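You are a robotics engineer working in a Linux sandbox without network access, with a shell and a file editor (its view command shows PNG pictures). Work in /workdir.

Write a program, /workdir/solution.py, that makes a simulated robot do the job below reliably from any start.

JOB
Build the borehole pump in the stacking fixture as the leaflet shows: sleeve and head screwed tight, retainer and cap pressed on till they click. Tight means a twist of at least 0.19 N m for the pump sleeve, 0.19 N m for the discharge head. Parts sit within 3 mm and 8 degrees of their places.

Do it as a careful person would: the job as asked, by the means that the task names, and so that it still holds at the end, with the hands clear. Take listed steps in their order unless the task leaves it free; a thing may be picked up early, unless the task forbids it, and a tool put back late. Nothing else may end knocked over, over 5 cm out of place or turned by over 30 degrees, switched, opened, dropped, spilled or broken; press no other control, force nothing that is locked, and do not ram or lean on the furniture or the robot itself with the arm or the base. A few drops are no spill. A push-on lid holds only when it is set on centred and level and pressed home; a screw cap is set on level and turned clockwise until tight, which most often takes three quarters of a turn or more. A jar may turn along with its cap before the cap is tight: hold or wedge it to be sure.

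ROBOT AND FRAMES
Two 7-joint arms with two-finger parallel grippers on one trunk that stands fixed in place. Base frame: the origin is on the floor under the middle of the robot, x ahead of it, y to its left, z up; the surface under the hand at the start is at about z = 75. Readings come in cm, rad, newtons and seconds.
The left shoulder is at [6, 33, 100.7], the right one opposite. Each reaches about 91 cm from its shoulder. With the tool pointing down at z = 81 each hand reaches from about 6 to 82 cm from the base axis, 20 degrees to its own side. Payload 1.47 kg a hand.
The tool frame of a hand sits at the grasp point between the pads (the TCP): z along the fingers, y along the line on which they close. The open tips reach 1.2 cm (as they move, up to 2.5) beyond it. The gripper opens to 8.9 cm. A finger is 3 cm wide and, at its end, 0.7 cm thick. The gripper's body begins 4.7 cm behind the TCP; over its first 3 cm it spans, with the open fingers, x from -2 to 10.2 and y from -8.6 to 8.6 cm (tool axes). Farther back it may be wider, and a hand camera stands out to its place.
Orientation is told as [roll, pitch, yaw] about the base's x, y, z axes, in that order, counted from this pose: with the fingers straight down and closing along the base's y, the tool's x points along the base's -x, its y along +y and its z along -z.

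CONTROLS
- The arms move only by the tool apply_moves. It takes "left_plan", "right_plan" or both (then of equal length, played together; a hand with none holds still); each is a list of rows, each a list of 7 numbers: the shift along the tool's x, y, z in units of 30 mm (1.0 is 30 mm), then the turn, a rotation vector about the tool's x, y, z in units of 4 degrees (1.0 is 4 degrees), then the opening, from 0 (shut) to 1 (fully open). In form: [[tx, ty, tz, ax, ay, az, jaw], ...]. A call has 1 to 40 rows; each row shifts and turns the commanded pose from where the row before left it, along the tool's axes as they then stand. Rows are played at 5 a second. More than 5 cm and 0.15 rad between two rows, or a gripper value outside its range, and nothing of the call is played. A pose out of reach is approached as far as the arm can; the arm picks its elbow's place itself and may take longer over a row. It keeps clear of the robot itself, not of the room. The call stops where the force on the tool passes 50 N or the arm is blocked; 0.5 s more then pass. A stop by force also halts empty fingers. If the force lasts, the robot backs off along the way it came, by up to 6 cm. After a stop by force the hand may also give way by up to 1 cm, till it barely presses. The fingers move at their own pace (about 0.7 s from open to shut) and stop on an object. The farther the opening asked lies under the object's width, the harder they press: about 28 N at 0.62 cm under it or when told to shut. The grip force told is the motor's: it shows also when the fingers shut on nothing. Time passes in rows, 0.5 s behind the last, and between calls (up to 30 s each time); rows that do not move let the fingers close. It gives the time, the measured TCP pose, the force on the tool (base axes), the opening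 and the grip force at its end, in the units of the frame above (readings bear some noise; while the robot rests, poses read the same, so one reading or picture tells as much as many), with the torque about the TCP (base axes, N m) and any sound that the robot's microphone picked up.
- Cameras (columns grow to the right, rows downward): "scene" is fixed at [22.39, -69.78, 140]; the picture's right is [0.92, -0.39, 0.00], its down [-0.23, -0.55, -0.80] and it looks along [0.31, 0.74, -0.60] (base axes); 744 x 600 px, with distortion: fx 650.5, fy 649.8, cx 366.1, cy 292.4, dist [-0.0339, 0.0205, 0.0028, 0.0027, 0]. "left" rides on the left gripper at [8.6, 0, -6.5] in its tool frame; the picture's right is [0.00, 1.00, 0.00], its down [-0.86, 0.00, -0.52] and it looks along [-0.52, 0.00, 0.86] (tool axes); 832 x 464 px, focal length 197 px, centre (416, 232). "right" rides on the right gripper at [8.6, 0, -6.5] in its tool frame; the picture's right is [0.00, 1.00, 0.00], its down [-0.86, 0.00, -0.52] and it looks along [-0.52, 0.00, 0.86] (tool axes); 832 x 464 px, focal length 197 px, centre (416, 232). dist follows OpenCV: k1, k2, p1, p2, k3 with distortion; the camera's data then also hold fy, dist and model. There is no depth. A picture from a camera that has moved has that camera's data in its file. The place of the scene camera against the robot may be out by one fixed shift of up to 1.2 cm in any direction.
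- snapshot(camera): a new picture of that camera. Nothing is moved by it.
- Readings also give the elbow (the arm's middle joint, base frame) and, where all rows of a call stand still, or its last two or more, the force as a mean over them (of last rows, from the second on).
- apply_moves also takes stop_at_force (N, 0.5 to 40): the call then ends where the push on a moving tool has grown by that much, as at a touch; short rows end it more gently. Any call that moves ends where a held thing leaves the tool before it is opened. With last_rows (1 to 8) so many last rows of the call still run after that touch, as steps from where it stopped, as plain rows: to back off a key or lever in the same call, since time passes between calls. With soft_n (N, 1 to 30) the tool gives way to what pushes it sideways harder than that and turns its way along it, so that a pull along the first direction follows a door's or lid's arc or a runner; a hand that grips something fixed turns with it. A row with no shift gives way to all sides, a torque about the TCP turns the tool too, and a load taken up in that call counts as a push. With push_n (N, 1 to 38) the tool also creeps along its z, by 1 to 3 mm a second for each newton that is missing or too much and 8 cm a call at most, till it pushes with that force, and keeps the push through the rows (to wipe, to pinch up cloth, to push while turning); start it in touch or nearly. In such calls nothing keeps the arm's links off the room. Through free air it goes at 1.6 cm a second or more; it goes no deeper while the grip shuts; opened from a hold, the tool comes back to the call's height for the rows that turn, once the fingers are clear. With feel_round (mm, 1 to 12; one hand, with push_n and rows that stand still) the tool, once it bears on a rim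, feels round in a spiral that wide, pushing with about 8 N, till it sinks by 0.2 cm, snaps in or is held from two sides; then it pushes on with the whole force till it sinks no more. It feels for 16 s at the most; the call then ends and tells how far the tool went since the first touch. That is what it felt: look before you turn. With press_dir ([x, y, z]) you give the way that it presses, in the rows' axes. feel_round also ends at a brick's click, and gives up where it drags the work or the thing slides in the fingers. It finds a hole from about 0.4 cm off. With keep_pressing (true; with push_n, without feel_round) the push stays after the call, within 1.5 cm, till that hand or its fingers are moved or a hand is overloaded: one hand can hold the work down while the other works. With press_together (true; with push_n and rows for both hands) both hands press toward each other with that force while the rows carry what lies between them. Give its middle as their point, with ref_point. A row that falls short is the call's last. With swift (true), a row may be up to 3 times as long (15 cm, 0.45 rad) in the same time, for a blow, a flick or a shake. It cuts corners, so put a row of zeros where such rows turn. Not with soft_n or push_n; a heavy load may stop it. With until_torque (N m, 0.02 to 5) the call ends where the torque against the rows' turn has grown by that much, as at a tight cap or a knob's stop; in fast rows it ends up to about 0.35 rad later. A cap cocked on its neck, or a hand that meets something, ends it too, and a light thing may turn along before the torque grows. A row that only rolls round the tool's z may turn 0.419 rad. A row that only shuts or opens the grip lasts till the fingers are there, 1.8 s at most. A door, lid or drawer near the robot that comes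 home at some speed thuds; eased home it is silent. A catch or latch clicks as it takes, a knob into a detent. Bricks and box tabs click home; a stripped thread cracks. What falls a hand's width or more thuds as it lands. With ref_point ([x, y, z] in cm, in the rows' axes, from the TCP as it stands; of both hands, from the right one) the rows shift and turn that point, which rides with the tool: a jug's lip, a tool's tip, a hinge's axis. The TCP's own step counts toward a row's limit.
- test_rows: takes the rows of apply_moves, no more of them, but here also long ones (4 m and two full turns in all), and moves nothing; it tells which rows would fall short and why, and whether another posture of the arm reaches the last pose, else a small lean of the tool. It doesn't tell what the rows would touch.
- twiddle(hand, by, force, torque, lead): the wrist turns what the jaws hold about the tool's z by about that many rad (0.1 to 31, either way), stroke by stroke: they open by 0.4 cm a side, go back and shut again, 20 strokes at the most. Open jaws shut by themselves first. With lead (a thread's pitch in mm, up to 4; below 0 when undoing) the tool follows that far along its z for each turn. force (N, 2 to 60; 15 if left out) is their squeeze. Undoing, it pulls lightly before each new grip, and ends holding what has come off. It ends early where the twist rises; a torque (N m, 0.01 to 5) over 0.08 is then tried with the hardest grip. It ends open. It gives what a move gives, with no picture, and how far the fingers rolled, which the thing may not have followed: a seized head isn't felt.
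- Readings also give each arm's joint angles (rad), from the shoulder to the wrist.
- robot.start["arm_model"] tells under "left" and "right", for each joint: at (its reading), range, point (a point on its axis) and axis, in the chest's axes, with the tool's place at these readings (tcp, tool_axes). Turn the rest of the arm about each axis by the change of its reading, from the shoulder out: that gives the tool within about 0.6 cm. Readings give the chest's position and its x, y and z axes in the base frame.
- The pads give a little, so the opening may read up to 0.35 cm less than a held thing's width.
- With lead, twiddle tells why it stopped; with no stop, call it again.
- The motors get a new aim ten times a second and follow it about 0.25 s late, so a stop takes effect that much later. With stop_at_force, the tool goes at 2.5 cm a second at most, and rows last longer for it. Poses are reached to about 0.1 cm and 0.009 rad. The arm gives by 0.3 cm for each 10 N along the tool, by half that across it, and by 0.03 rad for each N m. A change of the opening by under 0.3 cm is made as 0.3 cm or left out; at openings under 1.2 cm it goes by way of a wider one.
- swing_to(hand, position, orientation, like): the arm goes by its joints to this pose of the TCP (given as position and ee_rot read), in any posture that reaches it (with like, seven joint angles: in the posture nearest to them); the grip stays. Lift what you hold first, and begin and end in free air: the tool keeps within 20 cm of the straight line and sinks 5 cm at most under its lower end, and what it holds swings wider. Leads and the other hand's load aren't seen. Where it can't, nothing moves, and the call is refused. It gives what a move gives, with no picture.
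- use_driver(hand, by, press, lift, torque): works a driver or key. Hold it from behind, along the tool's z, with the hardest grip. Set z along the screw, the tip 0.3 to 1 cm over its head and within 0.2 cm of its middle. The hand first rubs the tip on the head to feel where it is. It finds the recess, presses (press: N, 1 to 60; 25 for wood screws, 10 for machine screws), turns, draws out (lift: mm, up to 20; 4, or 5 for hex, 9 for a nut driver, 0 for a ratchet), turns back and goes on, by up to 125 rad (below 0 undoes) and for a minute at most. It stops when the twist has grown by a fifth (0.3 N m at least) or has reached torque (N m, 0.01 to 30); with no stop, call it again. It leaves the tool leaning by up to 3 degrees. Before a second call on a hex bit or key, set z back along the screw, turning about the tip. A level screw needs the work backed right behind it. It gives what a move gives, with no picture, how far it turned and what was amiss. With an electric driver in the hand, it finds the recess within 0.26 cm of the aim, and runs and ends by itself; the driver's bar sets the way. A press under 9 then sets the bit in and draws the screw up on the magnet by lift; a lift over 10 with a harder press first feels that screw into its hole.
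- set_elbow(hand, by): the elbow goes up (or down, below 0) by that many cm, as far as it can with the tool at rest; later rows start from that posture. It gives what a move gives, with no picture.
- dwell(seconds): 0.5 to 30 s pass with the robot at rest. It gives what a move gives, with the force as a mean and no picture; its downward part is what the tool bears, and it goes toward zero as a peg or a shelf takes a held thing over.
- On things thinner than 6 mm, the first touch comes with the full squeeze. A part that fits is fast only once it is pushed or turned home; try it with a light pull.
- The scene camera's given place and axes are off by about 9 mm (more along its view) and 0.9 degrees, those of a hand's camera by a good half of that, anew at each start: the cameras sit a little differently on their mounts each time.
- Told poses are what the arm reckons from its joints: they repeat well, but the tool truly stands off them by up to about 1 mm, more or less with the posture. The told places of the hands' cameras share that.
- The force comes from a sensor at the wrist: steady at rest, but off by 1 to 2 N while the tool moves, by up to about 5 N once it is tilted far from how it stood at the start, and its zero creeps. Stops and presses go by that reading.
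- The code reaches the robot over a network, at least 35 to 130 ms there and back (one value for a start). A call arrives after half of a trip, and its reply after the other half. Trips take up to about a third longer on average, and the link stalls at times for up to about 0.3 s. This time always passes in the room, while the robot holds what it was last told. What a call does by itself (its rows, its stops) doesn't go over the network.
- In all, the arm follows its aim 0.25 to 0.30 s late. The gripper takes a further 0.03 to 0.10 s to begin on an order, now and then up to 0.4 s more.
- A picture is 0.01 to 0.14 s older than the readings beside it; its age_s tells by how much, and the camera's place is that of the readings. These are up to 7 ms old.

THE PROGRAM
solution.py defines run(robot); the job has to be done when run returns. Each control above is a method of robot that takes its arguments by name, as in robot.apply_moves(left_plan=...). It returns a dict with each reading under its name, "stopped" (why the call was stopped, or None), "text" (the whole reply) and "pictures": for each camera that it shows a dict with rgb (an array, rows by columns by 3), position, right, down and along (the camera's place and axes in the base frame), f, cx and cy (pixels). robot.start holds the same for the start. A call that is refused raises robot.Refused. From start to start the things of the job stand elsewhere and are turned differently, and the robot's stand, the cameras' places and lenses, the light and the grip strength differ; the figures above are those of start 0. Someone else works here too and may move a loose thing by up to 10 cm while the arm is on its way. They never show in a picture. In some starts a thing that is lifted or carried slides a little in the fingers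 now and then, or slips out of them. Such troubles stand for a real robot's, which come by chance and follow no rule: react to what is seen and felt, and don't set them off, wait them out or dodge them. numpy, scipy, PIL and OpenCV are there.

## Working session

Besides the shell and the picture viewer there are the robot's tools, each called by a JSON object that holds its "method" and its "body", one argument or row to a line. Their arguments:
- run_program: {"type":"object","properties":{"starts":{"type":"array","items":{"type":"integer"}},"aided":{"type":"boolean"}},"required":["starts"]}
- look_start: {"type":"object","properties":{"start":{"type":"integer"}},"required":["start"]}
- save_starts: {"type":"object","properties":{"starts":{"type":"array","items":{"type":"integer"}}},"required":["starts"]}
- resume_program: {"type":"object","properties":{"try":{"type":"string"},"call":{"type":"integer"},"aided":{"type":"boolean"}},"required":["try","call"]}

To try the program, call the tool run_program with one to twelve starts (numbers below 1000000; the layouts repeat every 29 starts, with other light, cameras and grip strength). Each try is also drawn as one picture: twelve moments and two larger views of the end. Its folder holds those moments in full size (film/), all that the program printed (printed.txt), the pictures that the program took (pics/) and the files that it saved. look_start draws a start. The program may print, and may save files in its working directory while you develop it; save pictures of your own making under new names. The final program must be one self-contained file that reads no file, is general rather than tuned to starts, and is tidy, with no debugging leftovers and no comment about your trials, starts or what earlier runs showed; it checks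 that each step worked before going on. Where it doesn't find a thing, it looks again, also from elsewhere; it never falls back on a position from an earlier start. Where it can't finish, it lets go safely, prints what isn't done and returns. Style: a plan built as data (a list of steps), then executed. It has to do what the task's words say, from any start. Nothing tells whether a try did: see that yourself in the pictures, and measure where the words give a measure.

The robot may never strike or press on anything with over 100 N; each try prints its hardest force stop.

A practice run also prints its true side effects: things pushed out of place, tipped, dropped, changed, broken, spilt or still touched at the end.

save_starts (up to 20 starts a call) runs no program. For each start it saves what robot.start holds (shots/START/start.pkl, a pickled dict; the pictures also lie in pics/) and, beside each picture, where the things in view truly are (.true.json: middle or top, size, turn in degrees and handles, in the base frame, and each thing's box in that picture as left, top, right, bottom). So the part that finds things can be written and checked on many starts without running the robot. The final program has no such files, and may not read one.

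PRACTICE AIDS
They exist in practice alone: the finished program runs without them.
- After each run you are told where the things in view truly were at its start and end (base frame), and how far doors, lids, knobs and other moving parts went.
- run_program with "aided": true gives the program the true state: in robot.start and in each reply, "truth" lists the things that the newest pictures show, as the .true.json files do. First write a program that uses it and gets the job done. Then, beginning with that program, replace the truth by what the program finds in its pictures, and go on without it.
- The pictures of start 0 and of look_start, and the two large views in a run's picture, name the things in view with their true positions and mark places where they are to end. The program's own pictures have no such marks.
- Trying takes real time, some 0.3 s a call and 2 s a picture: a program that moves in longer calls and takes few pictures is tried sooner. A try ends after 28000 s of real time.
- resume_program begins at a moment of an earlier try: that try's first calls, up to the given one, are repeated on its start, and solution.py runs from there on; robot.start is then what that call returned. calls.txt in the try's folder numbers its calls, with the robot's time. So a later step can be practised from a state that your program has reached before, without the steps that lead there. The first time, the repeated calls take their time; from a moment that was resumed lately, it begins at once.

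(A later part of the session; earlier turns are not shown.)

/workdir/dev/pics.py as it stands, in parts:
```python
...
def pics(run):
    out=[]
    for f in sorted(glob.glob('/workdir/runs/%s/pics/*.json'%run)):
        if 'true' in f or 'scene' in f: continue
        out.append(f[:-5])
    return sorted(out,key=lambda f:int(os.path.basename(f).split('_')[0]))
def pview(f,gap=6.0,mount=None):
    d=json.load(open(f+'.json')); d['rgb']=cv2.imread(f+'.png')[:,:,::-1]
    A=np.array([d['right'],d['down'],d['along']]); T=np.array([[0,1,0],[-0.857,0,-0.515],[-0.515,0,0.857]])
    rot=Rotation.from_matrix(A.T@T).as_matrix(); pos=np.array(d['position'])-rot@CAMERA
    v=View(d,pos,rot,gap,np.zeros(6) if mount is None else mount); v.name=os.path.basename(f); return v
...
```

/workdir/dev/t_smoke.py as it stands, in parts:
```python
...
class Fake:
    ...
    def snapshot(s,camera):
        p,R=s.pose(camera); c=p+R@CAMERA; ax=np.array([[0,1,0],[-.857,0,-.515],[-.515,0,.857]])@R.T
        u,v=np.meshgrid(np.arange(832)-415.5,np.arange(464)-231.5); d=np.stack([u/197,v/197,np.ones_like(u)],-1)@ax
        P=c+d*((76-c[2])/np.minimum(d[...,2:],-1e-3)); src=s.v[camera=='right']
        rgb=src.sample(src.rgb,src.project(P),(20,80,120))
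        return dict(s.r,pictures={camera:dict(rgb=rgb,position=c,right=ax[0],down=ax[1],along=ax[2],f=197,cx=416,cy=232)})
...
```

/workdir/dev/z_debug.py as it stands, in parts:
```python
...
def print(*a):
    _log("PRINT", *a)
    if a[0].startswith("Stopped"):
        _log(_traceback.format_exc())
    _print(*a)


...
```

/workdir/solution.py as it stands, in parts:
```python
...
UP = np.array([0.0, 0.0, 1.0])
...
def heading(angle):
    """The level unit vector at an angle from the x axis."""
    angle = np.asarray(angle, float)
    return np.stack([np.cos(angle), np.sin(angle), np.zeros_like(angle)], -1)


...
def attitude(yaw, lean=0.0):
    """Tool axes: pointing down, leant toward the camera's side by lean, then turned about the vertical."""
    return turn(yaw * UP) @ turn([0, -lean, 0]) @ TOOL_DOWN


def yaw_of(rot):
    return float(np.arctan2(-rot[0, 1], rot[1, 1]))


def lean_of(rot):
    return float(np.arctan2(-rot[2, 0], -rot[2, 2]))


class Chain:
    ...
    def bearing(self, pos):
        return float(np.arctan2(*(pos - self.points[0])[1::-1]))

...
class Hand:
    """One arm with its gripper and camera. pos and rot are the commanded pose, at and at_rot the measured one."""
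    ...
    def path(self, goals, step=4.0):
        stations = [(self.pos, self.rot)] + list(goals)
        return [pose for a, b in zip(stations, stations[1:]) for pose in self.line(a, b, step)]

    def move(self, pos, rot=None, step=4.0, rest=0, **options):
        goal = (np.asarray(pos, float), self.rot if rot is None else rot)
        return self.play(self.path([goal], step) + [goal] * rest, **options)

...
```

```bash
cd /workdir; cat src/f_motion.py
```

```text
# ---------------------------------------------------------------- arms and clearance

class Trouble(Exception):
    """A step cannot be finished."""


class Setback(Exception):
    """Something did not go as planned; the step can be tried again."""


class NoWay(Setback):
    """No free way leads to a pose; nothing has moved."""


def attitude(yaw, lean=0.0):
    """Tool axes: pointing down, leant toward the camera's side by lean, then turned about the vertical."""
    return turn(yaw * UP) @ turn([0, -lean, 0]) @ TOOL_DOWN


def yaw_of(rot):
    return float(np.arctan2(-rot[0, 1], rot[1, 1]))


def lean_of(rot):
    return float(np.arctan2(-rot[2, 0], -rot[2, 2]))


class Chain:
    """The kinematics of one arm."""

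    def __init__(self, start, name):
        model = start["arm_model"][name]
        axes, origin = np.array(start["chest axes"]), np.array(start["chest position"])
        self.zero, self.range = np.array(model["at"]), np.array(model["range"])
        self.points, self.axes = np.array(model["point"]) @ axes + origin, np.array(model["axis"]) @ axes
        self.axes /= np.linalg.norm(self.axes, axis=1, keepdims=True)
        self.tcp = np.array(model["tcp"]) @ axes + origin
        self.rot = Rotation.from_matrix((np.array(model["tool_axes"]) @ axes).T).as_matrix()
        self.side = 1 if name == "left" else -1

    def forward(self, joints):
        """The tool's pose, and a point on and the direction of each joint's axis."""
        rot, shift, points, axes = np.eye(3), np.zeros(3), [], []
        for point, axis, angle in zip(self.points, self.axes, joints - self.zero):
            points.append(rot @ point + shift)
            axes.append(rot @ axis)
            step = turn(axis * angle)
            shift, rot = shift + rot @ (point - step @ point), rot @ step
        return rot @ self.tcp + shift, rot @ self.rot, np.array(points), np.array(axes)

    def bearing(self, pos):
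        return float(np.arctan2(*(pos - self.points[0])[1::-1]))

    def twist(self, pos, rot):
        """The tool's yaw against the arm's bearing, from 0 to 2 pi; the wrist cannot pass through 0."""
        return (yaw_of(rot) - self.bearing(pos)) % (2 * np.pi)

    def solve(self, pos, rot, ease=0.2):
        """Joint angles for a pose, with the elbow up, or None where the pose is not well within reach."""
        joints = np.array([-self.side * self.bearing(pos), 0.1, 0, 1.8, 0, 1.2,
                           self.side * (self.twist(pos, rot) - np.pi)])
        for _ in range(24):
            at, at_rot, points, axes = self.forward(joints)
            error = np.r_[(pos - at) / 30, cv2.Rodrigues(rot @ at_rot.T)[0].ravel()]
            if np.abs(error).max() < 2e-3:
                margins = np.minimum(joints - self.range[:, 0], self.range[:, 1] - joints)
                return joints if margins.min() > ease and joints[3] > 2.5 * ease else None
            arms = (at - points) / 30
            swings = axes[:, [1, 2, 0]] * arms[:, [2, 0, 1]] - axes[:, [2, 0, 1]] * arms[:, [1, 2, 0]]
            jacobian = np.hstack([swings, axes]).T * [1, 1, 0.5, 1, 1, 1, 1]
            step = jacobian.T @ np.linalg.solve(jacobian @ jacobian.T + 2e-3 * np.eye(6), error)
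            joints = joints + step * [1, 1, 0.5, 1, 1, 1, 1] * min(1, 0.4 / np.abs(step).max())
        return None


HAND_BODY = np.array([((-2.8, -5.2, -7.5), (2.8, 5.2, -4.65)), ((-3.1, -5.2, -11), (3.1, 5.2, -7.5)),
                      ((-3.8, -5.2, -15), (3.8, 5.2, -11)), ((-5.8, -2.6, -11.7), (-3, 2.6, -7.5)),
                      ((7.2, -1.5, -8.8), (10.2, 1.5, -4.9)), ((3, -0.8, -12.6), (8, 0.8, -7.5)),
                      ((-4.5, -4.5, -21), (4.5, 4.5, -15)), ((-7, -7, -31), (7, 7, -21))])


def hand_boxes(gap):
    """The fingers, gripper, camera and wrist as boxes (low corner, high corner) in the tool's frame."""
    half, tip = gap / 2, tip_reach(gap)
    boxes = list(HAND_BODY)
    for low, high in (((-1.5, half, tip - 3.9), (1.5, half + 0.75, tip)),
                      ((-1.0, half, tip - 3.9), (1.0, half + 1.4, tip - 0.9)),
                      ((-1.4, max(half - 1.2, 0.9), tip - 5.7), (1.4, half + 2.6, tip - 3.9)),
                      ((-1.0, 0.9, -8.5), (1.0, min(half + 5.0, 8.6), tip - 5.7))):
        boxes += [(low, high), ((low[0], -high[1], low[2]), (high[0], -low[1], high[2]))]
    return np.array(boxes)


def box_distances(points, boxes):
    """Signed distance from each point to the nearest box."""
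    beyond = np.maximum(boxes[:, None, 0] - points, points - boxes[:, None, 1])
    return (np.linalg.norm(np.maximum(beyond, 0), axis=-1) + np.minimum(beyond.max(-1), 0)).min(0)


def clearance(pos, rot, boxes, obstacles):
    """The least distance between boxes that ride with the tool and the obstacle points."""
    local = (obstacles - pos) @ rot
    near = local[np.all((local > boxes[:, 0].min(0) - 4) & (local < boxes[:, 1].max(0) + 4), axis=1)]
    return min(4.0, float(box_distances(near, boxes).min())) if len(near) else 4.0


def headroom(pos, rot, boxes, obstacles):
    """The least clearance at a pose and on the way straight up from it."""
    return min(clearance(pos + rise * UP, rot, boxes, obstacles) for rise in (0, 2, 4, 7, 10))


def lowest(pos, rot, boxes):
    """The height of the lowest corner of boxes that ride with the tool."""
    return float(pos[2] + np.minimum(boxes[:, 0] * rot[2], boxes[:, 1] * rot[2]).sum(1).min())


class Hand:
    """One arm with its gripper and camera. pos and rot are the commanded pose, at and at_rot the measured one."""

    def __init__(self, robot, name):
        self.robot, self.name, self.chain = robot, name, Chain(robot.start, name)
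        self.mount = np.zeros(6)
        self.load = None      # the part in the fingers, with its pose in the tool's frame
        self.load_gap = 0     # the fingers' gap on that part
        self.origin = None    # that part where it was picked up
        self.errand = None    # the step that it was picked up for
        self.offered = False  # whether it has since been lowered toward its seat
        self.lost = None      # a part that has left the fingers, where it was last
        self.heard = ""
        self.note(robot.start)
        self.pos, self.rot, self.opening = self.at, self.at_rot, FULL_GAP

    def note(self, reply):
        """Takes this hand's readings from a reply of the robot."""
        self.heard += str(reply.get("heard") or "")
        self.at = np.array(reply[self.name + "_position"], float)
        self.at_rot = Rotation.from_euler("xyz", reply[self.name + "_ee_rot"]).as_matrix() @ TOOL_DOWN
        self.gap, self.joints = reply[self.name + "_finger_gap"], np.array(reply[self.name + "_joint angles"])
        return reply

    def rest_here(self):
        self.pos, self.rot = self.at, self.at_rot

    def view_of(self, reply):
        return View(reply["pictures"][self.name], self.at, self.at_rot, self.gap, self.mount)

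    def held(self):
        """The part in the fingers, where it now is."""
        return Part(self.load.kind, self.at + self.at_rot @ self.load.pos, self.at_rot @ self.load.rot)

    def hold(self, part):
        self.load = Part(part.kind, (part.pos - self.at) @ self.at_rot, self.at_rot.T @ part.rot)

    def hulls(self):
        return [self.at + box_corners(*box.T) @ self.at_rot.T for box in hand_boxes(self.gap)]

    def boxes(self):
        """The room that the hand takes up with its load, or while its fingers go to the opening asked."""
        if self.load is not None:
            return np.vstack([hand_boxes(self.gap), self.load.boxes()])
        gaps = np.linspace(self.gap, self.opening, int(abs(self.gap - self.opening) / 2 + 1.8))
        return np.vstack([HAND_BODY] + [hand_boxes(gap)[len(HAND_BODY):] for gap in gaps])

    def play(self, poses, **options):
        """Plays one row for each pose. Returns why the robot stopped, or None."""
        for first in range(0, len(poses), 40):
            stations = [(self.pos, self.rot)] + poses[first:first + 40]
            rows = [[*((p1 - p0) @ r0 / 3.0), *(np.degrees(rotvec_of(r0.T @ r1)) / 4), self.opening / FULL_GAP]
                    for (p0, r0), (p1, r1) in zip(stations, stations[1:])]
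            reply = self.note(self.robot.apply_moves(**{self.name + "_plan": np.array(rows).tolist()}, **options))
            self.pos, self.rot = stations[-1]
            stopped = reply["stopped"] or ("it fell short" if np.linalg.norm(self.at - self.pos) > 1.0 else None)
            if stopped and "on the row's line" in reply["text"]:
                self.pos, self.rot = self.nearest(stations)
            elif stopped:
                self.rest_here()
            if np.linalg.norm(self.at - self.pos) > 0.4 or np.linalg.norm(rotvec_of(self.at_rot.T @ self.rot)) > 0.025:
                self.rest_here()
            if self.load is not None:
                self.feel_load(stopped or "")
            if stopped:
                return stopped
        return None

    def feel_load(self, stopped):
        """Notes from the fingers whether the load has slipped out, or down to its narrower end."""
        if "left the tool" in stopped or self.gap < 0.7 * self.load_gap:
            self.lost, self.load = self.held(), None
            raise Setback("the %s slipped out of the fingers" % self.lost.kind)
        if self.gap < 0.9 * self.load_gap:
            self.load.pos = self.load.world(-self.load.size.play * UP)
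            self.load_gap = self.gap

    def nearest(self, stations):
        """The pose on a way that is nearest to where the tool stands."""
        poses = []
        for (p0, _), (p1, r1) in zip(stations, stations[1:]):
            share = np.clip((self.at - p0) @ (p1 - p0) / max((p1 - p0) @ (p1 - p0), 1e-9), 0, 1)
            poses.append((p0 + share * (p1 - p0), r1))
        return min(poses, key=lambda pose: np.linalg.norm(pose[0] - self.at))

    def line(self, start, end, step=4.0):
        """Poses along a straight way, turning the way round that the wrist allows."""
        (p0, r0), (p1, r1) = start, end
        yaw0, yaw1 = yaw_of(r0), yaw_of(r1)
        swing = self.chain.twist(p1, r1) - self.chain.twist(p0, r0) + self.chain.bearing(p1) - self.chain.bearing(p0)
        if abs(swing) > 6.0 and np.linalg.norm(p1 - p0) < 6:
            swing = wrap(swing)
        rest = turn(-yaw0 * UP) @ r0
        tilt = rotvec_of(turn(-yaw1 * UP) @ r1 @ rest.T)
        count = int(max(np.linalg.norm(p1 - p0) / step, np.hypot(swing, np.linalg.norm(tilt)) / 0.14)) + 1
        return [(p0 + s * (p1 - p0), turn((yaw0 + s * swing) * UP) @ turn(s * tilt) @ rest)
                for s in np.linspace(0, 1, count + 1)[1:]]

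    def path(self, goals, step=4.0):
        stations = [(self.pos, self.rot)] + list(goals)
        return [pose for a, b in zip(stations, stations[1:]) for pose in self.line(a, b, step)]

    def move(self, pos, rot=None, step=4.0, rest=0, **options):
        goal = (np.asarray(pos, float), self.rot if rot is None else rot)
        return self.play(self.path([goal], step) + [goal] * rest, **options)

    def grip(self, opening):
        self.opening = float(np.clip(opening, 0, FULL_GAP))
        return self.play([(self.pos, self.rot)] * 2)

    def press(self, force):
        self.play([(self.pos, self.rot)] * 10, push_n=force)
        self.rest_here()

    def twiddle(self, angle, **options):
        """Turns what the fingers hold along a thread. Returns how far they rolled and why they stopped."""
        reply = self.note(self.robot.twiddle(hand=self.name, by=angle, force=20, lead=2.0 * np.sign(angle), **options))
        self.rest_here()
        return abs(reply.get("fingers rolled", 0)), reply["stopped"] or ""

    def unwind(self):
        """Rolls the wrist away from the end of its range."""
        way = self.chain.side * np.sign(self.joints[6])
        self.play([(self.pos, self.rot @ turn([0, 0, way * angle])) for angle in (0.3, 0.6, 0.9)])

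    def raise_elbow(self):
        """Brings the arm back to its plain posture, if it has strayed from it."""
        joints = self.chain.solve(self.pos, self.rot)
        if joints is None or abs(self.joints[2] - joints[2]) < 0.5:
            return
        angles = Rotation.from_matrix(self.rot @ TOOL_DOWN).as_euler("xyz")
        try:
            self.note(self.robot.swing_to(hand=self.name, position=self.pos.tolist(), orientation=angles.tolist(),
                                          like=joints.tolist()))
        except self.robot.Refused:
            return
        self.rest_here()

    def reaches(self, pos, rot, obstacles, ease=0.2):
        """Whether the arm reaches a pose with its joints at ease and its forearm clear."""
        joints = self.chain.solve(pos, rot, ease) if abs(self.chain.twist(pos, rot) - np.pi) < 3.1 - 3 * ease else None
        if joints is None or joints[5] < 1.5 * ease or joints[3] > 3.15 - 1.5 * ease:
            return False
        shoulder, elbow, wrist = self.chain.forward(joints)[2][[1, 3, 5]]
        shares = np.clip((obstacles - elbow) @ (wrist - elbow) / np.sum((wrist - elbow) ** 2), 0, 1)
        return np.linalg.norm(obstacles - elbow - np.outer(shares, wrist - elbow), axis=1).min() > 6 + 10 * ease \
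            and np.linalg.norm(wrist - shoulder * [1, -1, 1]) > 22 + 10 * ease

    def ceiling(self, pos, rot):
        """How high the tool can rise straight up from a pose."""
        height = pos[2]
        while height < BENCH_Z + 38 and self.chain.solve(np.r_[pos[:2], height + 4], rot) is not None:
            height += 2.5
        return height

    def ways(self, goal, hubs):
        """Kinds of way to a pose, the plainest first: up, across and down; by way of a hub; by scattered stations."""
        ends = [(self.pos, self.rot), goal]
        tops, chance = [self.ceiling(*end) for end in ends], np.random.default_rng(0)
        levels = np.arange(min(self.pos[2], goal[0][2]), BENCH_Z + 39, 2.5)

        def way(heights, vias):
            first, last = [(np.r_[p[:2], np.clip(h, p[2], top)], r) for (p, r), h, top in zip(ends, heights, tops)]
            return [first, *vias, last]

        def station(near, rot):
            pos = np.r_[near[:2] + chance.uniform((-22, -20), (2, 20)), BENCH_Z + chance.uniform(10, 34)]
            twist = np.pi + chance.uniform(0.3, 1.0) * (self.chain.twist(near, rot) - np.pi)
            lean = chance.uniform() * lean_of(rot) - chance.uniform(0, 0.4)
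            return pos, attitude(self.chain.bearing(pos) + twist, lean)

        yield (way((z, z), []) for z in levels)
        yield (way((z, z), [(np.r_[hub, z], rot) for rot in rots])
               for rots in ([goal[1]], [self.rot], [self.rot, goal[1]]) for hub in hubs for z in levels)
        yield (way(BENCH_Z + chance.uniform(8, 34, 2), [station(*end) for end in ends if chance.uniform() < 0.8])
               for _ in range(400))

    def route(self, pos, rot, obstacles, hubs):
        """Stations of a free way to a pose."""
        boxes, best, best_margin = self.boxes(), None, 0.3
        for ways, enough in zip(self.ways((pos, rot), hubs), (1.2, 0.7, 0.3)):
            for stations in ways:
                way = stations[:1] + [pose for a, b in zip(stations, stations[1:]) for pose in self.line(a, b, 2.0)]
                margin = 4.0
                for p, r in way[::-1]:
                    if margin > best_margin:
                        margin = min(margin, lowest(p, r, boxes) - BENCH_Z - 4, clearance(p, r, boxes, obstacles))
                if margin > best_margin and all(self.reaches(*pose, obstacles, 0.1) for pose in way[2:-1:3]):
                    best, best_margin = stations + [(pos, rot)], margin
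                if best_margin > 1.5:
                    break
            if best_margin > enough:
                return best
        raise NoWay("there is no free way for the %s hand" % self.name)
```

```bash
cd /workdir; cat src/i_scout.py; cat runs/034_start160/printed.txt; cat runs/034_start158/printed.txt; cat build.sh; ls dev; cat dev/z_debug.py
```

```text
# ---------------------------------------------------------------- moving about and looking

CAMERA = np.array([8.6, 0.0, -6.5])
LOOKOUTS = np.array([(-3, 8), (-3, -8), (0, 32), (0, -32), (12, 34), (12, -34), (-12, 44), (-12, -44)], float)


class Scout:
    """Moves the hands about, one at a time, and keeps up with where things are."""

    def __init__(self, robot):
        self.robot = robot
        self.hands = [Hand(robot, name) for name in ("left", "right")]
        self.active = self.hands[1]
        self.bench = None
        self.axis = {}          # the fixture's middle as each arm reckons it
        self.key_angle = 0.0    # heading of a flat of the hexagon that the next keyed part has to match

    def other(self, hand):
        return self.hands[hand is self.hands[0]]

    def hand_for(self, place):
        return self.hands[int(place[1] < self.bench.fixture.pos[1])]

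    def obstacles(self, hand):
        return np.vstack([self.bench.obstacles(), *self.other(hand).hulls()])

    def travel(self, hand, pos, rot):
        """Takes the hand to a pose by a free way."""
        front = max(self.bench.fixture.pos[0] - 12, 38.0)
        hubs = [(front, y) for y in (self.bench.fixture.pos[1], pos[1], hand.pos[1])]
        stations = hand.route(pos, rot, self.obstacles(hand), hubs)
        stopped = hand.play(hand.path(stations) + stations[-1:])
        if stopped:
            raise Setback("the %s hand was stopped on its way: %s" % (hand.name, stopped))

    def park(self, hand):
        pos = np.array([max(32.0, self.bench.fixture.pos[0] - 16), hand.chain.side * 52.0, BENCH_Z + 28])
        self.travel(hand, pos, attitude(hand.chain.bearing(pos) + np.pi))
        hand.raise_elbow()

    def use(self, hand):
        """Makes this the working hand; the other one is first parked."""
        if hand is not self.active:
            self.park(self.active)
        self.active = hand

    def look(self, hand):
        view = hand.view_of(self.robot.snapshot(camera=hand.name))
        view.screens = self.other(hand).hulls()
        return view

    def look_from(self, hand, poses):
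        """A picture from the first of these poses that the hand can go to, as a list of one or none."""
        for pos, rot in poses:
            self.use(hand)
            try:
                self.travel(hand, pos, rot)
            except NoWay:
                continue
            return [self.look(hand)]
        return []

    def glance(self, hand, target, twist, elevation, lean, distances, spread=0.8, size=4.5):
        """A picture from near of a target, with nothing beyond its own size in the line of sight."""
        self.use(hand)
        obstacles, boxes = self.obstacles(hand), hand.boxes()

        def vantages():
            for distance in distances:
                for aside in sorted(np.arange(-spread, spread + 0.01, spread / 4), key=abs):
                    yaw = hand.chain.bearing(target) + twist + aside
                    rot, sight = attitude(yaw, lean), np.sin(elevation) * UP - np.cos(elevation) * heading(yaw)
                    pos, along = target + distance * sight - rot @ CAMERA, (obstacles - target) @ sight
                    hiding = (along > size) & (along < distance) & (obstacles[:, 2] > BENCH_Z + 1.5) \
                        & (np.linalg.norm(np.cross(obstacles - target, sight), axis=1) < 1.5)
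                    if not hiding.any() and headroom(pos, rot, boxes, obstacles) > 1.0 \
                            and hand.reaches(pos, rot, obstacles):
                        yield pos, rot

        return self.look_from(hand, vantages())

    def glances(self, hand, part, elevation):
        """Pictures from near of a part that is not among the known things, from two sides."""
        self.bench.loose.append(part)
        try:
            return [view for twist in (2.3, 4.0) for view in self.glance(
                hand, part.middle, twist, elevation, 0.0, (17, 21, 25, 29), size=max(4.5, part.size.height / 2 + 1))]
        finally:
            self.bench.loose.remove(part)

    def overview(self, hand, offset):
        """A picture from high over a place of the bench, given against the fixture."""
        eye, fixed = self.bench.fixture.pos + np.r_[offset, 37.0], self.bench.fixed
        yaws = [np.pi * (1 + hand.chain.side / 2), np.pi]
        rots = [attitude(yaw, lean) for lean in (-0.3, -0.55) for yaw in yaws[::1 if abs(offset[1]) > 15 else -1]]
        poses = [(eye - rot @ CAMERA, rot) for rot in rots]
        return self.look_from(hand, (pose for pose in poses
                                     if hand.reaches(*pose, fixed) and clearance(*pose, hand.boxes(), fixed) > 2))

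    def missing(self):
        """The kinds of the parts that are neither built in, nor held, nor known on the bench."""
        kinds = [step.kind for step in PLAN]
        for part in self.bench.built + self.bench.loose + [hand.load for hand in self.hands if hand.load]:
            if part.kind in kinds:
                kinds.remove(part.kind)
        return kinds

    def lay_out(self, views):
        leaflet = find_leaflet(views)
        spot = Finder(views, (30, -25), (80, 35), [leaflet.corners()]).find("fixture")[0][0]
        self.bench = Bench(leaflet, Part("fixture", spot))

    def survey(self):
        """Finds the leaflet, the fixture and the parts, and the errors of the cameras' mounts."""
        seen = {hand: [hand.view_of(self.robot.start)] for hand in self.hands}
        for hand in self.hands:
            hand.unwind()
        for _ in range(3):
            self.lay_out(seen[self.hands[0]] + seen[self.hands[1]])
            supports = []
            for hand in self.hands:
                for ahead, aside in ((0, 32), (-3, 8)):
                    seen[hand] += self.overview(hand, (ahead, hand.chain.side * aside))
                hand.mount[:] = 0
                fixture, support = calibrate(hand.mount, self.bench.fixture, seen[hand])
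                self.axis[hand] = fixture.pos
                supports.append(support)
            if min(supports) > 0.5:
                break
        else:
            raise Trouble("the fixture is not to be seen")
        self.bench = Bench(self.bench.leaflet, Part("fixture", np.mean(list(self.axis.values()), 0)))
        self.bench.search([view for hand in self.hands for view in seen[hand][1:]], self.missing())
        for hand in self.hands[::-1]:
            self.calibrate(hand, seen[hand][1:])

    def calibrate(self, hand, views):
        """Refines the camera's mount and the fixture's place with views from near."""
        for twist, elevation, lean in ((np.pi, 1.3, -0.2), (1.7, 0.9, 0.0), (4.6, 0.8, 0.3)):
            views = views + self.glance(hand, self.axis[hand] + 2 * UP, twist, elevation, lean, (16, 20, 24, 28))
        fixture = calibrate(hand.mount, Part("fixture", self.axis[hand]), views)[0]
        self.axis[hand], self.key_angle = fixture.pos, rotvec_of(fixture.rot)[2]

    def look_for(self, kind, offset, views, checked):
        """Looks over a place of the bench for the missing parts, and for one of this kind that may have fallen."""
        for view in self.overview(self.hands[int(offset[1] < 0)], offset):
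            views.append(view)
            self.bench.refresh(view)
        self.bench.search(views[-1:], [other for other in self.missing() if other not in self.bench.dropped])
        if kind in self.bench.dropped:
            self.seek_fallen(kind, views[-2:], checked)

    def catch_up(self):
        """Looks once over each place from which a part has gone missing."""
        for kind in list(self.bench.last_seen):
            offset = self.bench.last_seen.pop(kind)
            if kind in self.missing():
                self.look_for(kind, offset, [], [])

    def scour(self, kind):
        """Looks from place after place while a part of a kind is missing. Returns the doubtful finds."""
        views, checked, last = [], [], self.bench.last_seen.pop(kind, np.zeros(2))
        self.catch_up()
        for offset in [last] + sorted(LOOKOUTS, key=lambda offset: np.linalg.norm(offset - last)):
            if kind in self.missing():
                self.look_for(kind, offset, views, checked)
        if kind in self.missing():
            self.seek_fallen(kind, views, checked)
        return checked

    def seek(self, kind):
        """The loose parts of a kind."""
        doubtful = self.scour(kind)
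        if not self.bench.parts(kind):
            part, support = max(doubtful, key=lambda one: one[1], default=(None, 0))
            if support < 0.42:
                raise Trouble("the %s is not to be seen" % kind)
            self.bench.add(part)
        return self.bench.parts(kind)

    def seek_fallen(self, kind, views, checked):
        """Inspects the likeliest places, not yet checked, where the views seem to show this kind of part."""
        fresh = (part for part in self.bench.suspects(views, kind)
                 if all(np.linalg.norm(part.middle - other.middle) > 3 for other, _ in checked))
        for part, support in map(self.inspect, islice(fresh, 2)):
            checked.append((part, support))
            if support > 0.55:
                return self.bench.add(part)

    def inspect(self, part):
        """Looks from near at a part that may have fallen. Returns it as it lies, with the share of edges borne out."""
        hand = self.hand_for(part.middle)
        views = self.glances(hand, part, 0.95) or self.glances(self.other(hand), part, 0.95)
        return self.bench.examine(part, views) if views else (part, 0)

    def confirm(self, part, view, reach=7, blockers=()):
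        """Sets a loose part to where this view shows it."""
        expected = part.middle
        self.bench.refresh(view)
        if part not in self.bench.loose or np.linalg.norm(part.middle - expected) > 1.2:
            part.tried.clear()
            raise Setback("the %s has been moved" % part.kind)
        guesses = [part] + [part.swung(-0.1), part.swung(0.1)] * part.lying
        fitted, support = max((self.bench.sight(guess, [view], reach=reach, blockers=blockers) for guess in guesses),
                              key=lambda one: one[1])
        if support < 0.4:
            self.bench.forget(part)
            self.bench.search([view], [part.kind], part.pos)
            raise Setback("the %s is not where it was seen" % part.kind)
        part.become(fitted)
Setback: the fingers did not close on the poppet.
Setback: the right hand was stopped on its way: it fell short.
Setback: the right hand was stopped on its way: it fell short.
Setback: the right hand was stopped on its way: it fell short.
Setback: the right hand was stopped on its way: it fell short.
Setback: the right hand was stopped on its way: it fell short.
Setback: the right hand was stopped on its way: it fell short.
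Setback: the right hand was stopped on its way: it fell short.
Setback: the right hand was stopped on its way: it fell short.
The pump is built.
Setback: the impeller has been moved.
Setback: the impeller has been moved.
Setback: the right hand was stopped on its way: it fell short.
The pump is built.
#!/bin/bash
# usage: build.sh [final | extra dev files]
cd /workdir
if [ "$1" = final ]; then cat src/*.py > solution.py; else cat src/*.py dev/z_debug.py "$@" > solution.py; fi
python3 -c "import ast,sys; exec(compile(open('solution.py').read(),'solution.py','exec'),{'__name__':'x'})" && wc -l solution.py
base.py
colors.py
dims.py
drops.py
fake.py
fix.pkl
grid.py
kin.py
lay.py
lg.sh
load.py
ortho.py
pics.py
plan_all.sh
plan_out.txt
raw.py
seq.py
slides.py
slides2.py
slips.py
sub.py
surveys0.pkl
surveys1.pkl
t_132.py
t_fallen.py
t_foot2.py
t_foot3.py
t_foot4.py
t_foot5.py
t_foot6.py
t_foot7.py
t_foot_data.py
t_foot_show.py
t_fuzz.py
t_load.py
t_load2.py
t_pivot.py
t_plan.py
t_post.py
t_search.py
t_seat.py
t_slid.py
t_smoke.py
t_stem.py
t_survey.py
t_survey_show.py
t_x.py
touches.py
tr.py
x_collect.py
x_drop.py
x_drops.py
x_foot.py
x_lean.py
x_shaft.py
x_trial.py
z_debug.py


# ================================================================ development only
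import pickle as _pickle, time as _time, traceback as _traceback
_LOG = []
_REPLIES = []
_NOW = [0, 0.0]


def _r(v, n=2):
    return np.round(np.asarray(v, float), n).tolist()


def _log(*a):
    _LOG.append("[%d %.0fs] " % tuple(_NOW) + " ".join(str(x) for x in a))


class _Robot:
    def __init__(self, robot):
        self._robot, self.start, self.Refused = robot, robot.start, robot.Refused
        self._keep("start", {}, robot.start)

    def _keep(self, name, kw, reply):
        r = dict(reply)
        r["pictures"] = {c: {k: v for k, v in p.items() if k != "rgb"} for c, p in (reply.get("pictures") or {}).items()}
        _REPLIES.append((name, kw, r))

    def __getattr__(self, name):
        def call(**kw):
            _NOW[0] += 1
            try:
                reply = getattr(self._robot, name)(**kw)
            except self.Refused as e:
                _log("REFUSED", name, e)
                _REPLIES.append((name, kw, str(e)))
                raise
            _NOW[1] = reply.get("time_s", _NOW[1])
            self._keep(name, kw, reply)
            extra = [l for l in reply["text"].split("\n") if l and not l.startswith(("left_", "right_", "chest", "time_s", "truth")) and "joints allow" not in l and "stops so far" not in l]
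            extra = [l.split("; the commanded")[0].replace("the force on the tool changed by as much as was asked", "touch") for l in extra]
            if name != "snapshot" and (reply.get("stopped") or extra):
                h = kw.get("hand") or ("left" if "left_plan" in kw else "right")
                _log("  <%s>" % name, " | ".join(extra)[:330], "F", reply.get(h + "_force"), "T", reply.get(h + "_torque"))
            return reply
        return call


def _trace(owner, name, show):
    inner = getattr(owner, name) if not isinstance(owner, dict) else owner[name]

    def wrapped(*a, **k):
        out = inner(*a, **k)
        try:
            text = show(out, *a, **k)
            if text:
                _log(text)
        except Exception as e:
            _log("trace error", name, repr(e))
        return out
    if isinstance(owner, dict):
        owner[name] = wrapped
    else:
        setattr(owner, name, wrapped)


def _tilt(rot):
    return _r(np.degrees(rot[:2, 2]), 1)


_note = Hand.note


def _noted(self, reply):
    self.force = np.array(reply.get(self.name + "_mean force") or reply[self.name + "_force"], float)
    return _note(self, reply)


Hand.note = _noted
_trace(globals(), "fit", lambda o, b, v, s, reach=6, *a, **k: not _QUIET and "    fit %s r%s sup %.2f at %s d %s tilt %s" % (
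    b.kind, reach, o[1], _r(o[0].pos), _r(o[0].pos - b.pos), _tilt(o[0].rot)))
_trace(globals(), "calibrate", lambda o, m, f, v: "calib n%d %s fixture %s yaw %.3f sup %.2f" % (
    len(v), _r(m, 3), _r(o[0].pos), rotvec_of(o[0].rot)[2], o[1]))
_trace(globals(), "foot_angle", lambda o, b, v: "    foot_angle %.1f" % np.degrees(o))
_trace(globals(), "bore_angle", lambda o, *a: "    bore_angle %.1f" % np.degrees(o))
_show = lambda p: "%s %s tilt %.0f yaw %.0f" % (p.kind, _r(p.spot, 1), np.degrees(p.tilt), np.degrees(p.yaw))
_trace(Bench, "search", lambda o, s, v, kinds, *a, **k: kinds and "search %s -> %s" % (
    kinds if len(kinds) < 5 else len(kinds), [(p.kind, _r(p.middle[:2], 1)) for p in s.loose if p.kind in kinds]))
_trace(Bench, "suspects", lambda o, *a: "suspects %s" % [_show(p) for p in o[:4]])
_trace(Bench, "examine", lambda o, s, p, v: "examine n%d %s sup %.2f" % (len(v), _show(o[0]), o[1]))
_trace(Bench, "forget", lambda o, s, p, dropped=False: "forget %s dropped %s" % (_show(p), dropped))
_trace(Handler, "choose", lambda o, s, ps, *a: ps and not _QUIET and "choose " + ("None" if o is None else "%s %s spin %.0f lean %.2f lower %.1f" % (
    o[0].name, _show(o[1]), np.degrees(o[2][0]), *o[2][1:])))
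_trace(Handler, "close", lambda o, s, h, p: "  closed gap %.2f joints %s" % (h.gap, _r(h.joints, 1)))
_trace(Handler, "set_down", lambda o, s, h, *a: "SET DOWN %s" % _show(s.bench.loose[-1]))
_trace(Hand, "move", lambda o, h, *a, **k: k.get("stop_at_force") == 5 and h.load and "  bench touch at %.2f %s" % (h.held().spot[2] - 75, bool(o)))
_trace(Builder, "sight_mouth", lambda o, s, h, st, *a: "  mouth-axis %s joints %s" % (_r(o - s.base(h, st)), _r(h.joints, 1)))
_trace(Builder, "lower", lambda o, s, h, *a: "  lowered to %.2f off axis %s F %s gap %.2f" % (
    o, _r((h.held().pos - s.base(h, h.errand))[:2]), _r(h.force, 1), h.gap))
_trace(Builder, "height_of_load", lambda o, *a: "  height %.2f" % o)
_trace(Builder, "prove_sleeve", lambda o, s, *a: "TRIAL proved %s tilt %s" % (s.bench.sleeve_proved, [round(p.tilt, 1) for p in s.bench.parts("sleeve")]))
_trace(Builder, "find_on_seat", lambda o, *a: "on seat: %s" % (o and _show(o)))
_trace(Builder, "sight_stem", lambda o, s, h, st: "  stem middle-axis %s off %s" % (_r(o[0] - s.axis[h]), _r(o[1])))
_trace(Builder, "recover", lambda o, *a: "recover -> %s" % o)
_trace(Hand, "press", lambda o, h, f: "  pressed %d at %s F %s" % (f, _r(h.at), _r(h.force, 1)))
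_trace(Builder, "carry_out", lambda o, s, step: "BUILT %s" % step.kind)
_QUIET = []


def _hush(owner, name):
    inner = getattr(owner, name)

    def wrapped(*a, **k):
        _QUIET.append(1)
        try:
            return inner(*a, **k)
        finally:
            _QUIET.pop()
    setattr(owner, name, wrapped)


for _n in ("search", "suspects", "examine"):
    _hush(Bench, _n)
_hush(Builder, "find_on_seat")
_hush(Handler, "handy")
_run, _print = run, print


def print(*a):
    _log("PRINT", *a)
    if a[0].startswith("Stopped"):
        _log(_traceback.format_exc())
    _print(*a)


def run(robot):
    t0 = _time.process_time()
    try:
        _run(_Robot(robot))
    except Exception:
        _log(_traceback.format_exc())
        _print(_traceback.format_exc()[-600:])
    _log("cpu %.0f s, peak %.0f MB" % (_time.process_time() - t0, __import__("resource").getrusage(0).ru_maxrss / 1024))
    open("log.txt", "w").write("\n".join(_LOG) + "\n")
    _pickle.dump(_REPLIES, open("replies.pkl", "wb"))
```

```bash
cd /workdir; sed -n 335,385p runs/034_start160/calls.txt; ls runs/034_start160/pics | tail -60 | grep png | tr '\n' ' '; cat dev/pics.py
```

```text
335 769.1 s apply_moves
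336 770.6 s apply_moves
337 773.9 s apply_moves
338 774.0 s snapshot
339 776.2 s apply_moves
340 777.5 s apply_moves
341 778.5 s apply_moves
342 779.6 s apply_moves
343 783.0 s apply_moves
344 847.0 s twiddle
345 868.6 s twiddle
346 869.9 s apply_moves
347 871.1 s apply_moves
348 880.2 s apply_moves
349 880.3 s snapshot
350 881.3 s apply_moves
351 883.8 s apply_moves
352 883.9 s snapshot
353 885.5 s apply_moves
354 887.6 s apply_moves
355 888.5 s apply_moves
356 903.0 s apply_moves
357 909.7 s apply_moves
358 915.5 s apply_moves
359 921.5 s apply_moves
360 927.0 s apply_moves
361 933.0 s apply_moves
362 938.9 s apply_moves
363 944.7 s apply_moves
364 951.5 s apply_moves
365 954.9 s swing_to
366 961.1 s apply_moves
367 961.2 s snapshot
368 962.3 s apply_moves
369 964.7 s apply_moves
370 964.8 s snapshot
371 966.4 s apply_moves
372 967.9 s apply_moves
373 974.3 s apply_moves
374 974.4 s snapshot
375 976.2 s apply_moves
376 979.2 s apply_moves
377 980.5 s apply_moves
378 981.7 s apply_moves
379 985.8 s apply_moves
380 987.5 s swing_to
381 992.2 s apply_moves
382 992.4 s snapshot
383 993.4 s apply_moves
384 995.9 s apply_moves
385 996.0 s snapshot
319_left.png 326_left.png 329_left.png 333_left.png 341_right.png 344_right.png 348_right.png 354_right.png 357_right.png 361_right.png 363_right.png 375_right.png 378_right.png 382_right.png 395_right.png 398_right.png 415_left.png 418_left.png 422_left.png 430_right.png 433_right.png 438_right.png 444_right.png 446_right.png 448_right.png 451_right.png 455_right.png 468_right.png 472_right.png 476_right.png # views of a run without log: tool pose from the camera's data
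exec(open('/workdir/dev/load.py').read())
def pics(run):
    out=[]
    for f in sorted(glob.glob('/workdir/runs/%s/pics/*.json'%run)):
        if 'true' in f or 'scene' in f: continue
        out.append(f[:-5])
    return sorted(out,key=lambda f:int(os.path.basename(f).split('_')[0]))
def pview(f,gap=6.0,mount=None):
    d=json.load(open(f+'.json')); d['rgb']=cv2.imread(f+'.png')[:,:,::-1]
    A=np.array([d['right'],d['down'],d['along']]); T=np.array([[0,1,0],[-0.857,0,-0.515],[-0.515,0,0.857]])
    rot=Rotation.from_matrix(A.T@T).as_matrix(); pos=np.array(d['position'])-rot@CAMERA
    v=View(d,pos,rot,gap,np.zeros(6) if mount is None else mount); v.name=os.path.basename(f); return v
def contact(fs,n=4,s=0.5,name='view/a.png'):
    ims=[]
    for f in fs:
        v=pview(f); im=cv2.resize(v.rgb[:,:,::-1],None,fx=s,fy=s,interpolation=cv2.INTER_AREA)
        cv2.putText(im,'%s %s'%(v.name,np.round(v.tool_pos,0)),(3,12),0,0.42,(0,255,255),1); ims.append(im)
    sheet(ims,n,name)
```

```bash
cd /workdir; cat dev/x_foot.py; cat dev/load.py; cat dev/sub.py
```

```text
# rehearsal: the first angle of the housing's foot is taken one slot off
_foot, _calls = foot_angle, []


def foot_angle(body, view):
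    _calls.append(1)
    return _foot(body, view) + (len(_calls) == 1) * np.radians(15) * (1 if body.pos[1] > 30 else -1)


PLAN_ALL = PLAN


def _run(robot):
    builder = Builder(robot)
    builder.persist(3, builder.survey)
    for step in PLAN[:1]:
        builder.carry_out(step)
    builder.persist(4, builder.stand_clear)
import sys,time,pickle,glob,json; sys.path.insert(0,'dev')
exec(''.join(open(f).read() for f in sorted(glob.glob('/workdir/src/*.py'))))
np.set_printoptions(precision=3,suppress=True,linewidth=160)
def crop(v,P,w=70,s=3,draw=None):
    u,vv=v.project(P); M=np.array([[-s,0,s*(u+w)],[0,-s,s*(vv+w)]],float)
    im=cv2.warpAffine(v.rgb[:,:,::-1].astype(np.uint8),M,(int(2*w*s),int(2*w*s)),flags=cv2.INTER_CUBIC)
    for pts,col in (draw or []):
        for q in np.asarray(pts).reshape(-1,2)@M[:,:2].T+M[:,2]: cv2.circle(im,(int(round(q[0]*16)),int(round(q[1]*16))),14,col,-1,cv2.LINE_AA,4)
    return im
def sheet(ims,n,name='view/a.png'):
    ims=list(ims)
    while len(ims)%n: ims.append(np.zeros_like(ims[0]))
    cv2.imwrite(name,np.vstack([np.hstack(ims[i:i+n]) for i in range(0,len(ims),n)]))
def load(path):
    D=pickle.load(open(path,'rb')); M={'left':np.zeros(6),'right':np.zeros(6)}
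    for o in D['out']: o['v']=View(o['pic'],o['pos'],o['rot'],o['gap'],M[o['hand']])
    D['M']=M
    return D
def true_pos(o,kind):
    c=[t for t in o['truth'] if t['name'].endswith(kind)]
    if not c: return None
    t=min(c,key=lambda t:np.linalg.norm(np.array(t['centre'][:2])-o['pos'][:2]))
    return np.array(t['centre'][:2]+[75.]),np.radians(t['yaw'])
def overlay(v,b,w=70,s=3,blockers=(),at=None):
    g=Sighting(v,b,blockers)
    px=v.project(b.pos+g.local@b.rot.T)
    return crop(v,b.pos+b.rot[:,2]*1.5 if at is None else at,w,s,[(px,(0,0,255)),(g.found[g.weights>0.3],(0,255,0))])
def calib(D):
    D['fix']={}
    for h in ('left','right'):
        vs=[o['v'] for o in D['out'] if o['tag']=='fixture' and o['hand']==h]
        b,q=calibrate(D['M'][h],Body(SHAPES['fixture'],D['F']),vs); D['fix'][h]=b
        print(h,len(vs),D['M'][h],b.pos,rotvec_of(b.rot),round(q,2))
import re,os
class Run:
        s.path='/workdir/runs/'+path; s.R=pickle.load(open(s.path+'/replies.pkl','rb')); s.M={'left':np.zeros(6),'right':np.zeros(6)}; s.axis={}
        s.log=open(s.path+'/log.txt').read().split('\n')
        for l in s.log:
            m=re.match(r'\[(\d+) .*calib n\d+ (\[.*?\]) fixture (\[.*?\])',l)
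            if m:
                n=int(m[1]); h=[r for r in s.R[:n+1] if r[0]=='snapshot'][-1][1]['camera']; s.M[h][:]=eval(m[2]); s.axis[h]=np.array(eval(m[3]))
    def shots(s): return [i for i,r in enumerate(s.R) if r[0]=='snapshot']
    def view(s,n,h=None):
        name,kw,r=s.R[n]; h=h or kw['camera']; pic=dict(r['pictures'][h])
        k=sum(1 for q in s.R[1:n+1] if not isinstance(q[2],str))
        fs=sorted(glob.glob(s.path+'/pics/*_%s.png'%h)); idx=[i for i,q in enumerate(s.R) if not isinstance(q[2],str) and h in q[2]['pictures']].index(n)
        pic['rgb']=cv2.imread(fs[idx])[:,:,::-1]
        truth=r.get('truth'); r=[q[2] for q in s.R[:n+1] if not isinstance(q[2],str) and h+'_position' in q[2]][-1]
        v=View(pic,np.array(r[h+'_position']),Rotation.from_euler('xyz',r[h+'_ee_rot']).as_matrix()@TOOL_DOWN,r[h+'_finger_gap'],s.M[h]); v.truth=truth; v.hand=h
        return v
def sub(f,a,b,n=1):
    f='/workdir/'+f; s=open(f).read(); assert s.count(a)>=1,(f,a); open(f,'w').write(s.replace(a,b) if n==0 else s.replace(a,b,n))
def between(f,a,b,new):
    f='/workdir/'+f; s=open(f).read(); i=s.index(a); j=s.index(b,i+1) if b else len(s); open(f,'w').write(s[:i]+new+s[j:])
```

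```bash
cd /workdir
cat > dev/x_look.py <<'EOF'


def run(robot):
    hand = Hand(robot, "right")
    print(hand.pos)
    target = np.array([53.0, 10.0, 98.0])
    yaw = np.radians(90) + np.pi
    for el in (0.5, 0.25):
        rot = attitude(yaw, 0.6)
        sight = np.sin(el) * UP - np.cos(el) * heading(yaw)
        pos = target + 30 * np.array([0, -np.cos(el), np.sin(el)])
        print(hand.move(np.r_[50.0, -12.0, 104.0 if el > 0.3 else 98.0], attitude(hand.chain.bearing(np.r_[50.0, -12, 100]) + np.pi + 1.2, 0.5), rest=2), hand.at)
        robot.snapshot(camera="right")
    left = Hand(robot, "left")
    left.move(left.pos + [0, 0, 22], rest=2)
    robot.snapshot(camera="scene")
EOF
cat src/*.py dev/x_look.py > solution.py; python3 - <<'EOF'
exec(open('/workdir/dev/pics.py').read())
fs=pics('034_start160')
for f in fs[-26:-8]:
    v=pview(f); r=v.tool_rot if hasattr(v,'tool_rot') else None
    print(os.path.basename(f), v.tool_pos, None if r is None else (round(np.degrees(yaw_of(r))), round(lean_of(r),2)))
EOF
```

```text
341_right [25.374 15.305 84.189] (-76, 0.27)
344_right [25.41  15.053 77.863] (-76, 0.28)
348_right [26.238 -4.331 88.941] (-75, -1.29)
354_right [26.284 -4.07  92.019] (-122, 0.01)
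357_right [26.165 -4.043 85.582] (-122, 0.01)
361_right [26.165 -4.013 91.952] (-122, 0.01)
363_right [ 41.009  -2.553 104.645] (-135, 0.02)
375_right [ 32.006 -16.193  83.82 ] (-143, 0.0)
378_right [ 32.201 -16.222  80.445] (-143, 0.0)
382_right [ 40.834  -2.541 101.141] (-135, 0.01)
395_right [ 22.423 -31.633  84.314] (-60, -0.74)
398_right [ 22.49  -31.554  80.526] (-60, -0.74)
415_left [ 22.302 -29.714  84.408] (45, -0.51)
418_left [ 22.365 -29.622  80.679] (45, -0.51)
422_left [25.275 11.533 84.776] (-150, -0.52)
430_right [25.946 12.004 83.885] (-114, 0.0)
433_right [26.136 11.869 80.091] (-114, 0.0)
438_right [ 40.603  -2.608 104.181] (-135, 0.0)
```

{"method": "resume_program", "body": {
  "try": "034_start159",
  "call": 381
}}

```text
start 159: the program ran to its end; ended at 862 s after 6 calls; force stops 0; side effects: none; picture: runs/035_start159/film.png
truly, at the start (base frame, cm): intake housing middle [56.4, 42.6, 77.8], turned 22.0 degrees; pump shaft middle [47.7, 20.8, 82.5], turned -65.0 degrees; stage impeller middle [34.8, 27.4, 76.2], turned 152.0 degrees; stage diffuser middle [32.2, 2.5, 76.2], turned 51.0 degrees; stage impeller middle [41.6, 42.7, 76.2], turned 21.0 degrees; stage diffuser middle [47.4, -33.6, 76.2], turned 102.0 degrees; stage impeller middle [49.9, 51.3, 76.2], turned -157.0 degrees; stage diffuser middle [35.9, -8.6, 76.2], turned -89.0 degrees; stage impeller middle [33.8, 12.0, 76.2], turned -171.0 degrees; stage diffuser middle [41.2, 9.4, 76.2], turned -122.0 degrees; top bearing middle [52.1, 31.4, 75.8], turned 39.0 degrees; valve poppet middle [46.1, -2.9, 76.8], turned -71.0 degrees; pump sleeve middle [56.8, -13.4, 77.7], turned 91.0 degrees; discharge head middle [56.5, -3.3, 77.5], turned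 -172.0 degrees; valve retainer middle [49.8, -16.7, 75.9], turned 43.0 degrees; outlet cap middle [61.6, -29.5, 75.6], turned 153.0 degrees
truly, at the end (base frame, cm): intake housing middle [53.0, 10.0, 78.8], turned -28.0 degrees; pump shaft middle [53.0, 10.1, 85.9], turned -87.0 degrees; stage impeller middle [53.0, 10.1, 90.0], turned 153.0 degrees; stage diffuser middle [53.0, 10.1, 90.0], turned 38.0 degrees; stage impeller middle [53.0, 10.1, 85.2], turned -27.0 degrees; stage diffuser middle [53.0, 10.1, 87.6], turned 149.0 degrees; stage impeller middle [53.0, 10.1, 82.8], turned 153.0 degrees; stage diffuser middle [53.0, 10.1, 85.2], turned -147.0 degrees; stage impeller middle [53.0, 10.1, 87.6], turned 153.0 degrees; stage diffuser middle [53.0, 10.0, 82.8], turned -180.0 degrees; top bearing middle [53.0, 10.1, 92.0], turned 16.0 degrees; valve poppet middle [53.0, 10.1, 96.5], turned -58.0 degrees; pump sleeve middle [53.0, 10.0, 87.3], turned 47.0 degrees; discharge head middle [53.0, 10.0, 95.0], turned -162.0 degrees; valve retainer middle [53.0, 10.0, 97.8], turned 77.0 degrees; outlet cap middle [53.0, 10.0, 98.4], turned -163.0 degrees
[ 37.03 -52.06 103.43]
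None [ 49.95 -12.01 103.85]
None [ 49.95 -12.02  97.79]
```

```bash
cd /workdir; ./build.sh
```

```text
2318 solution.py
```

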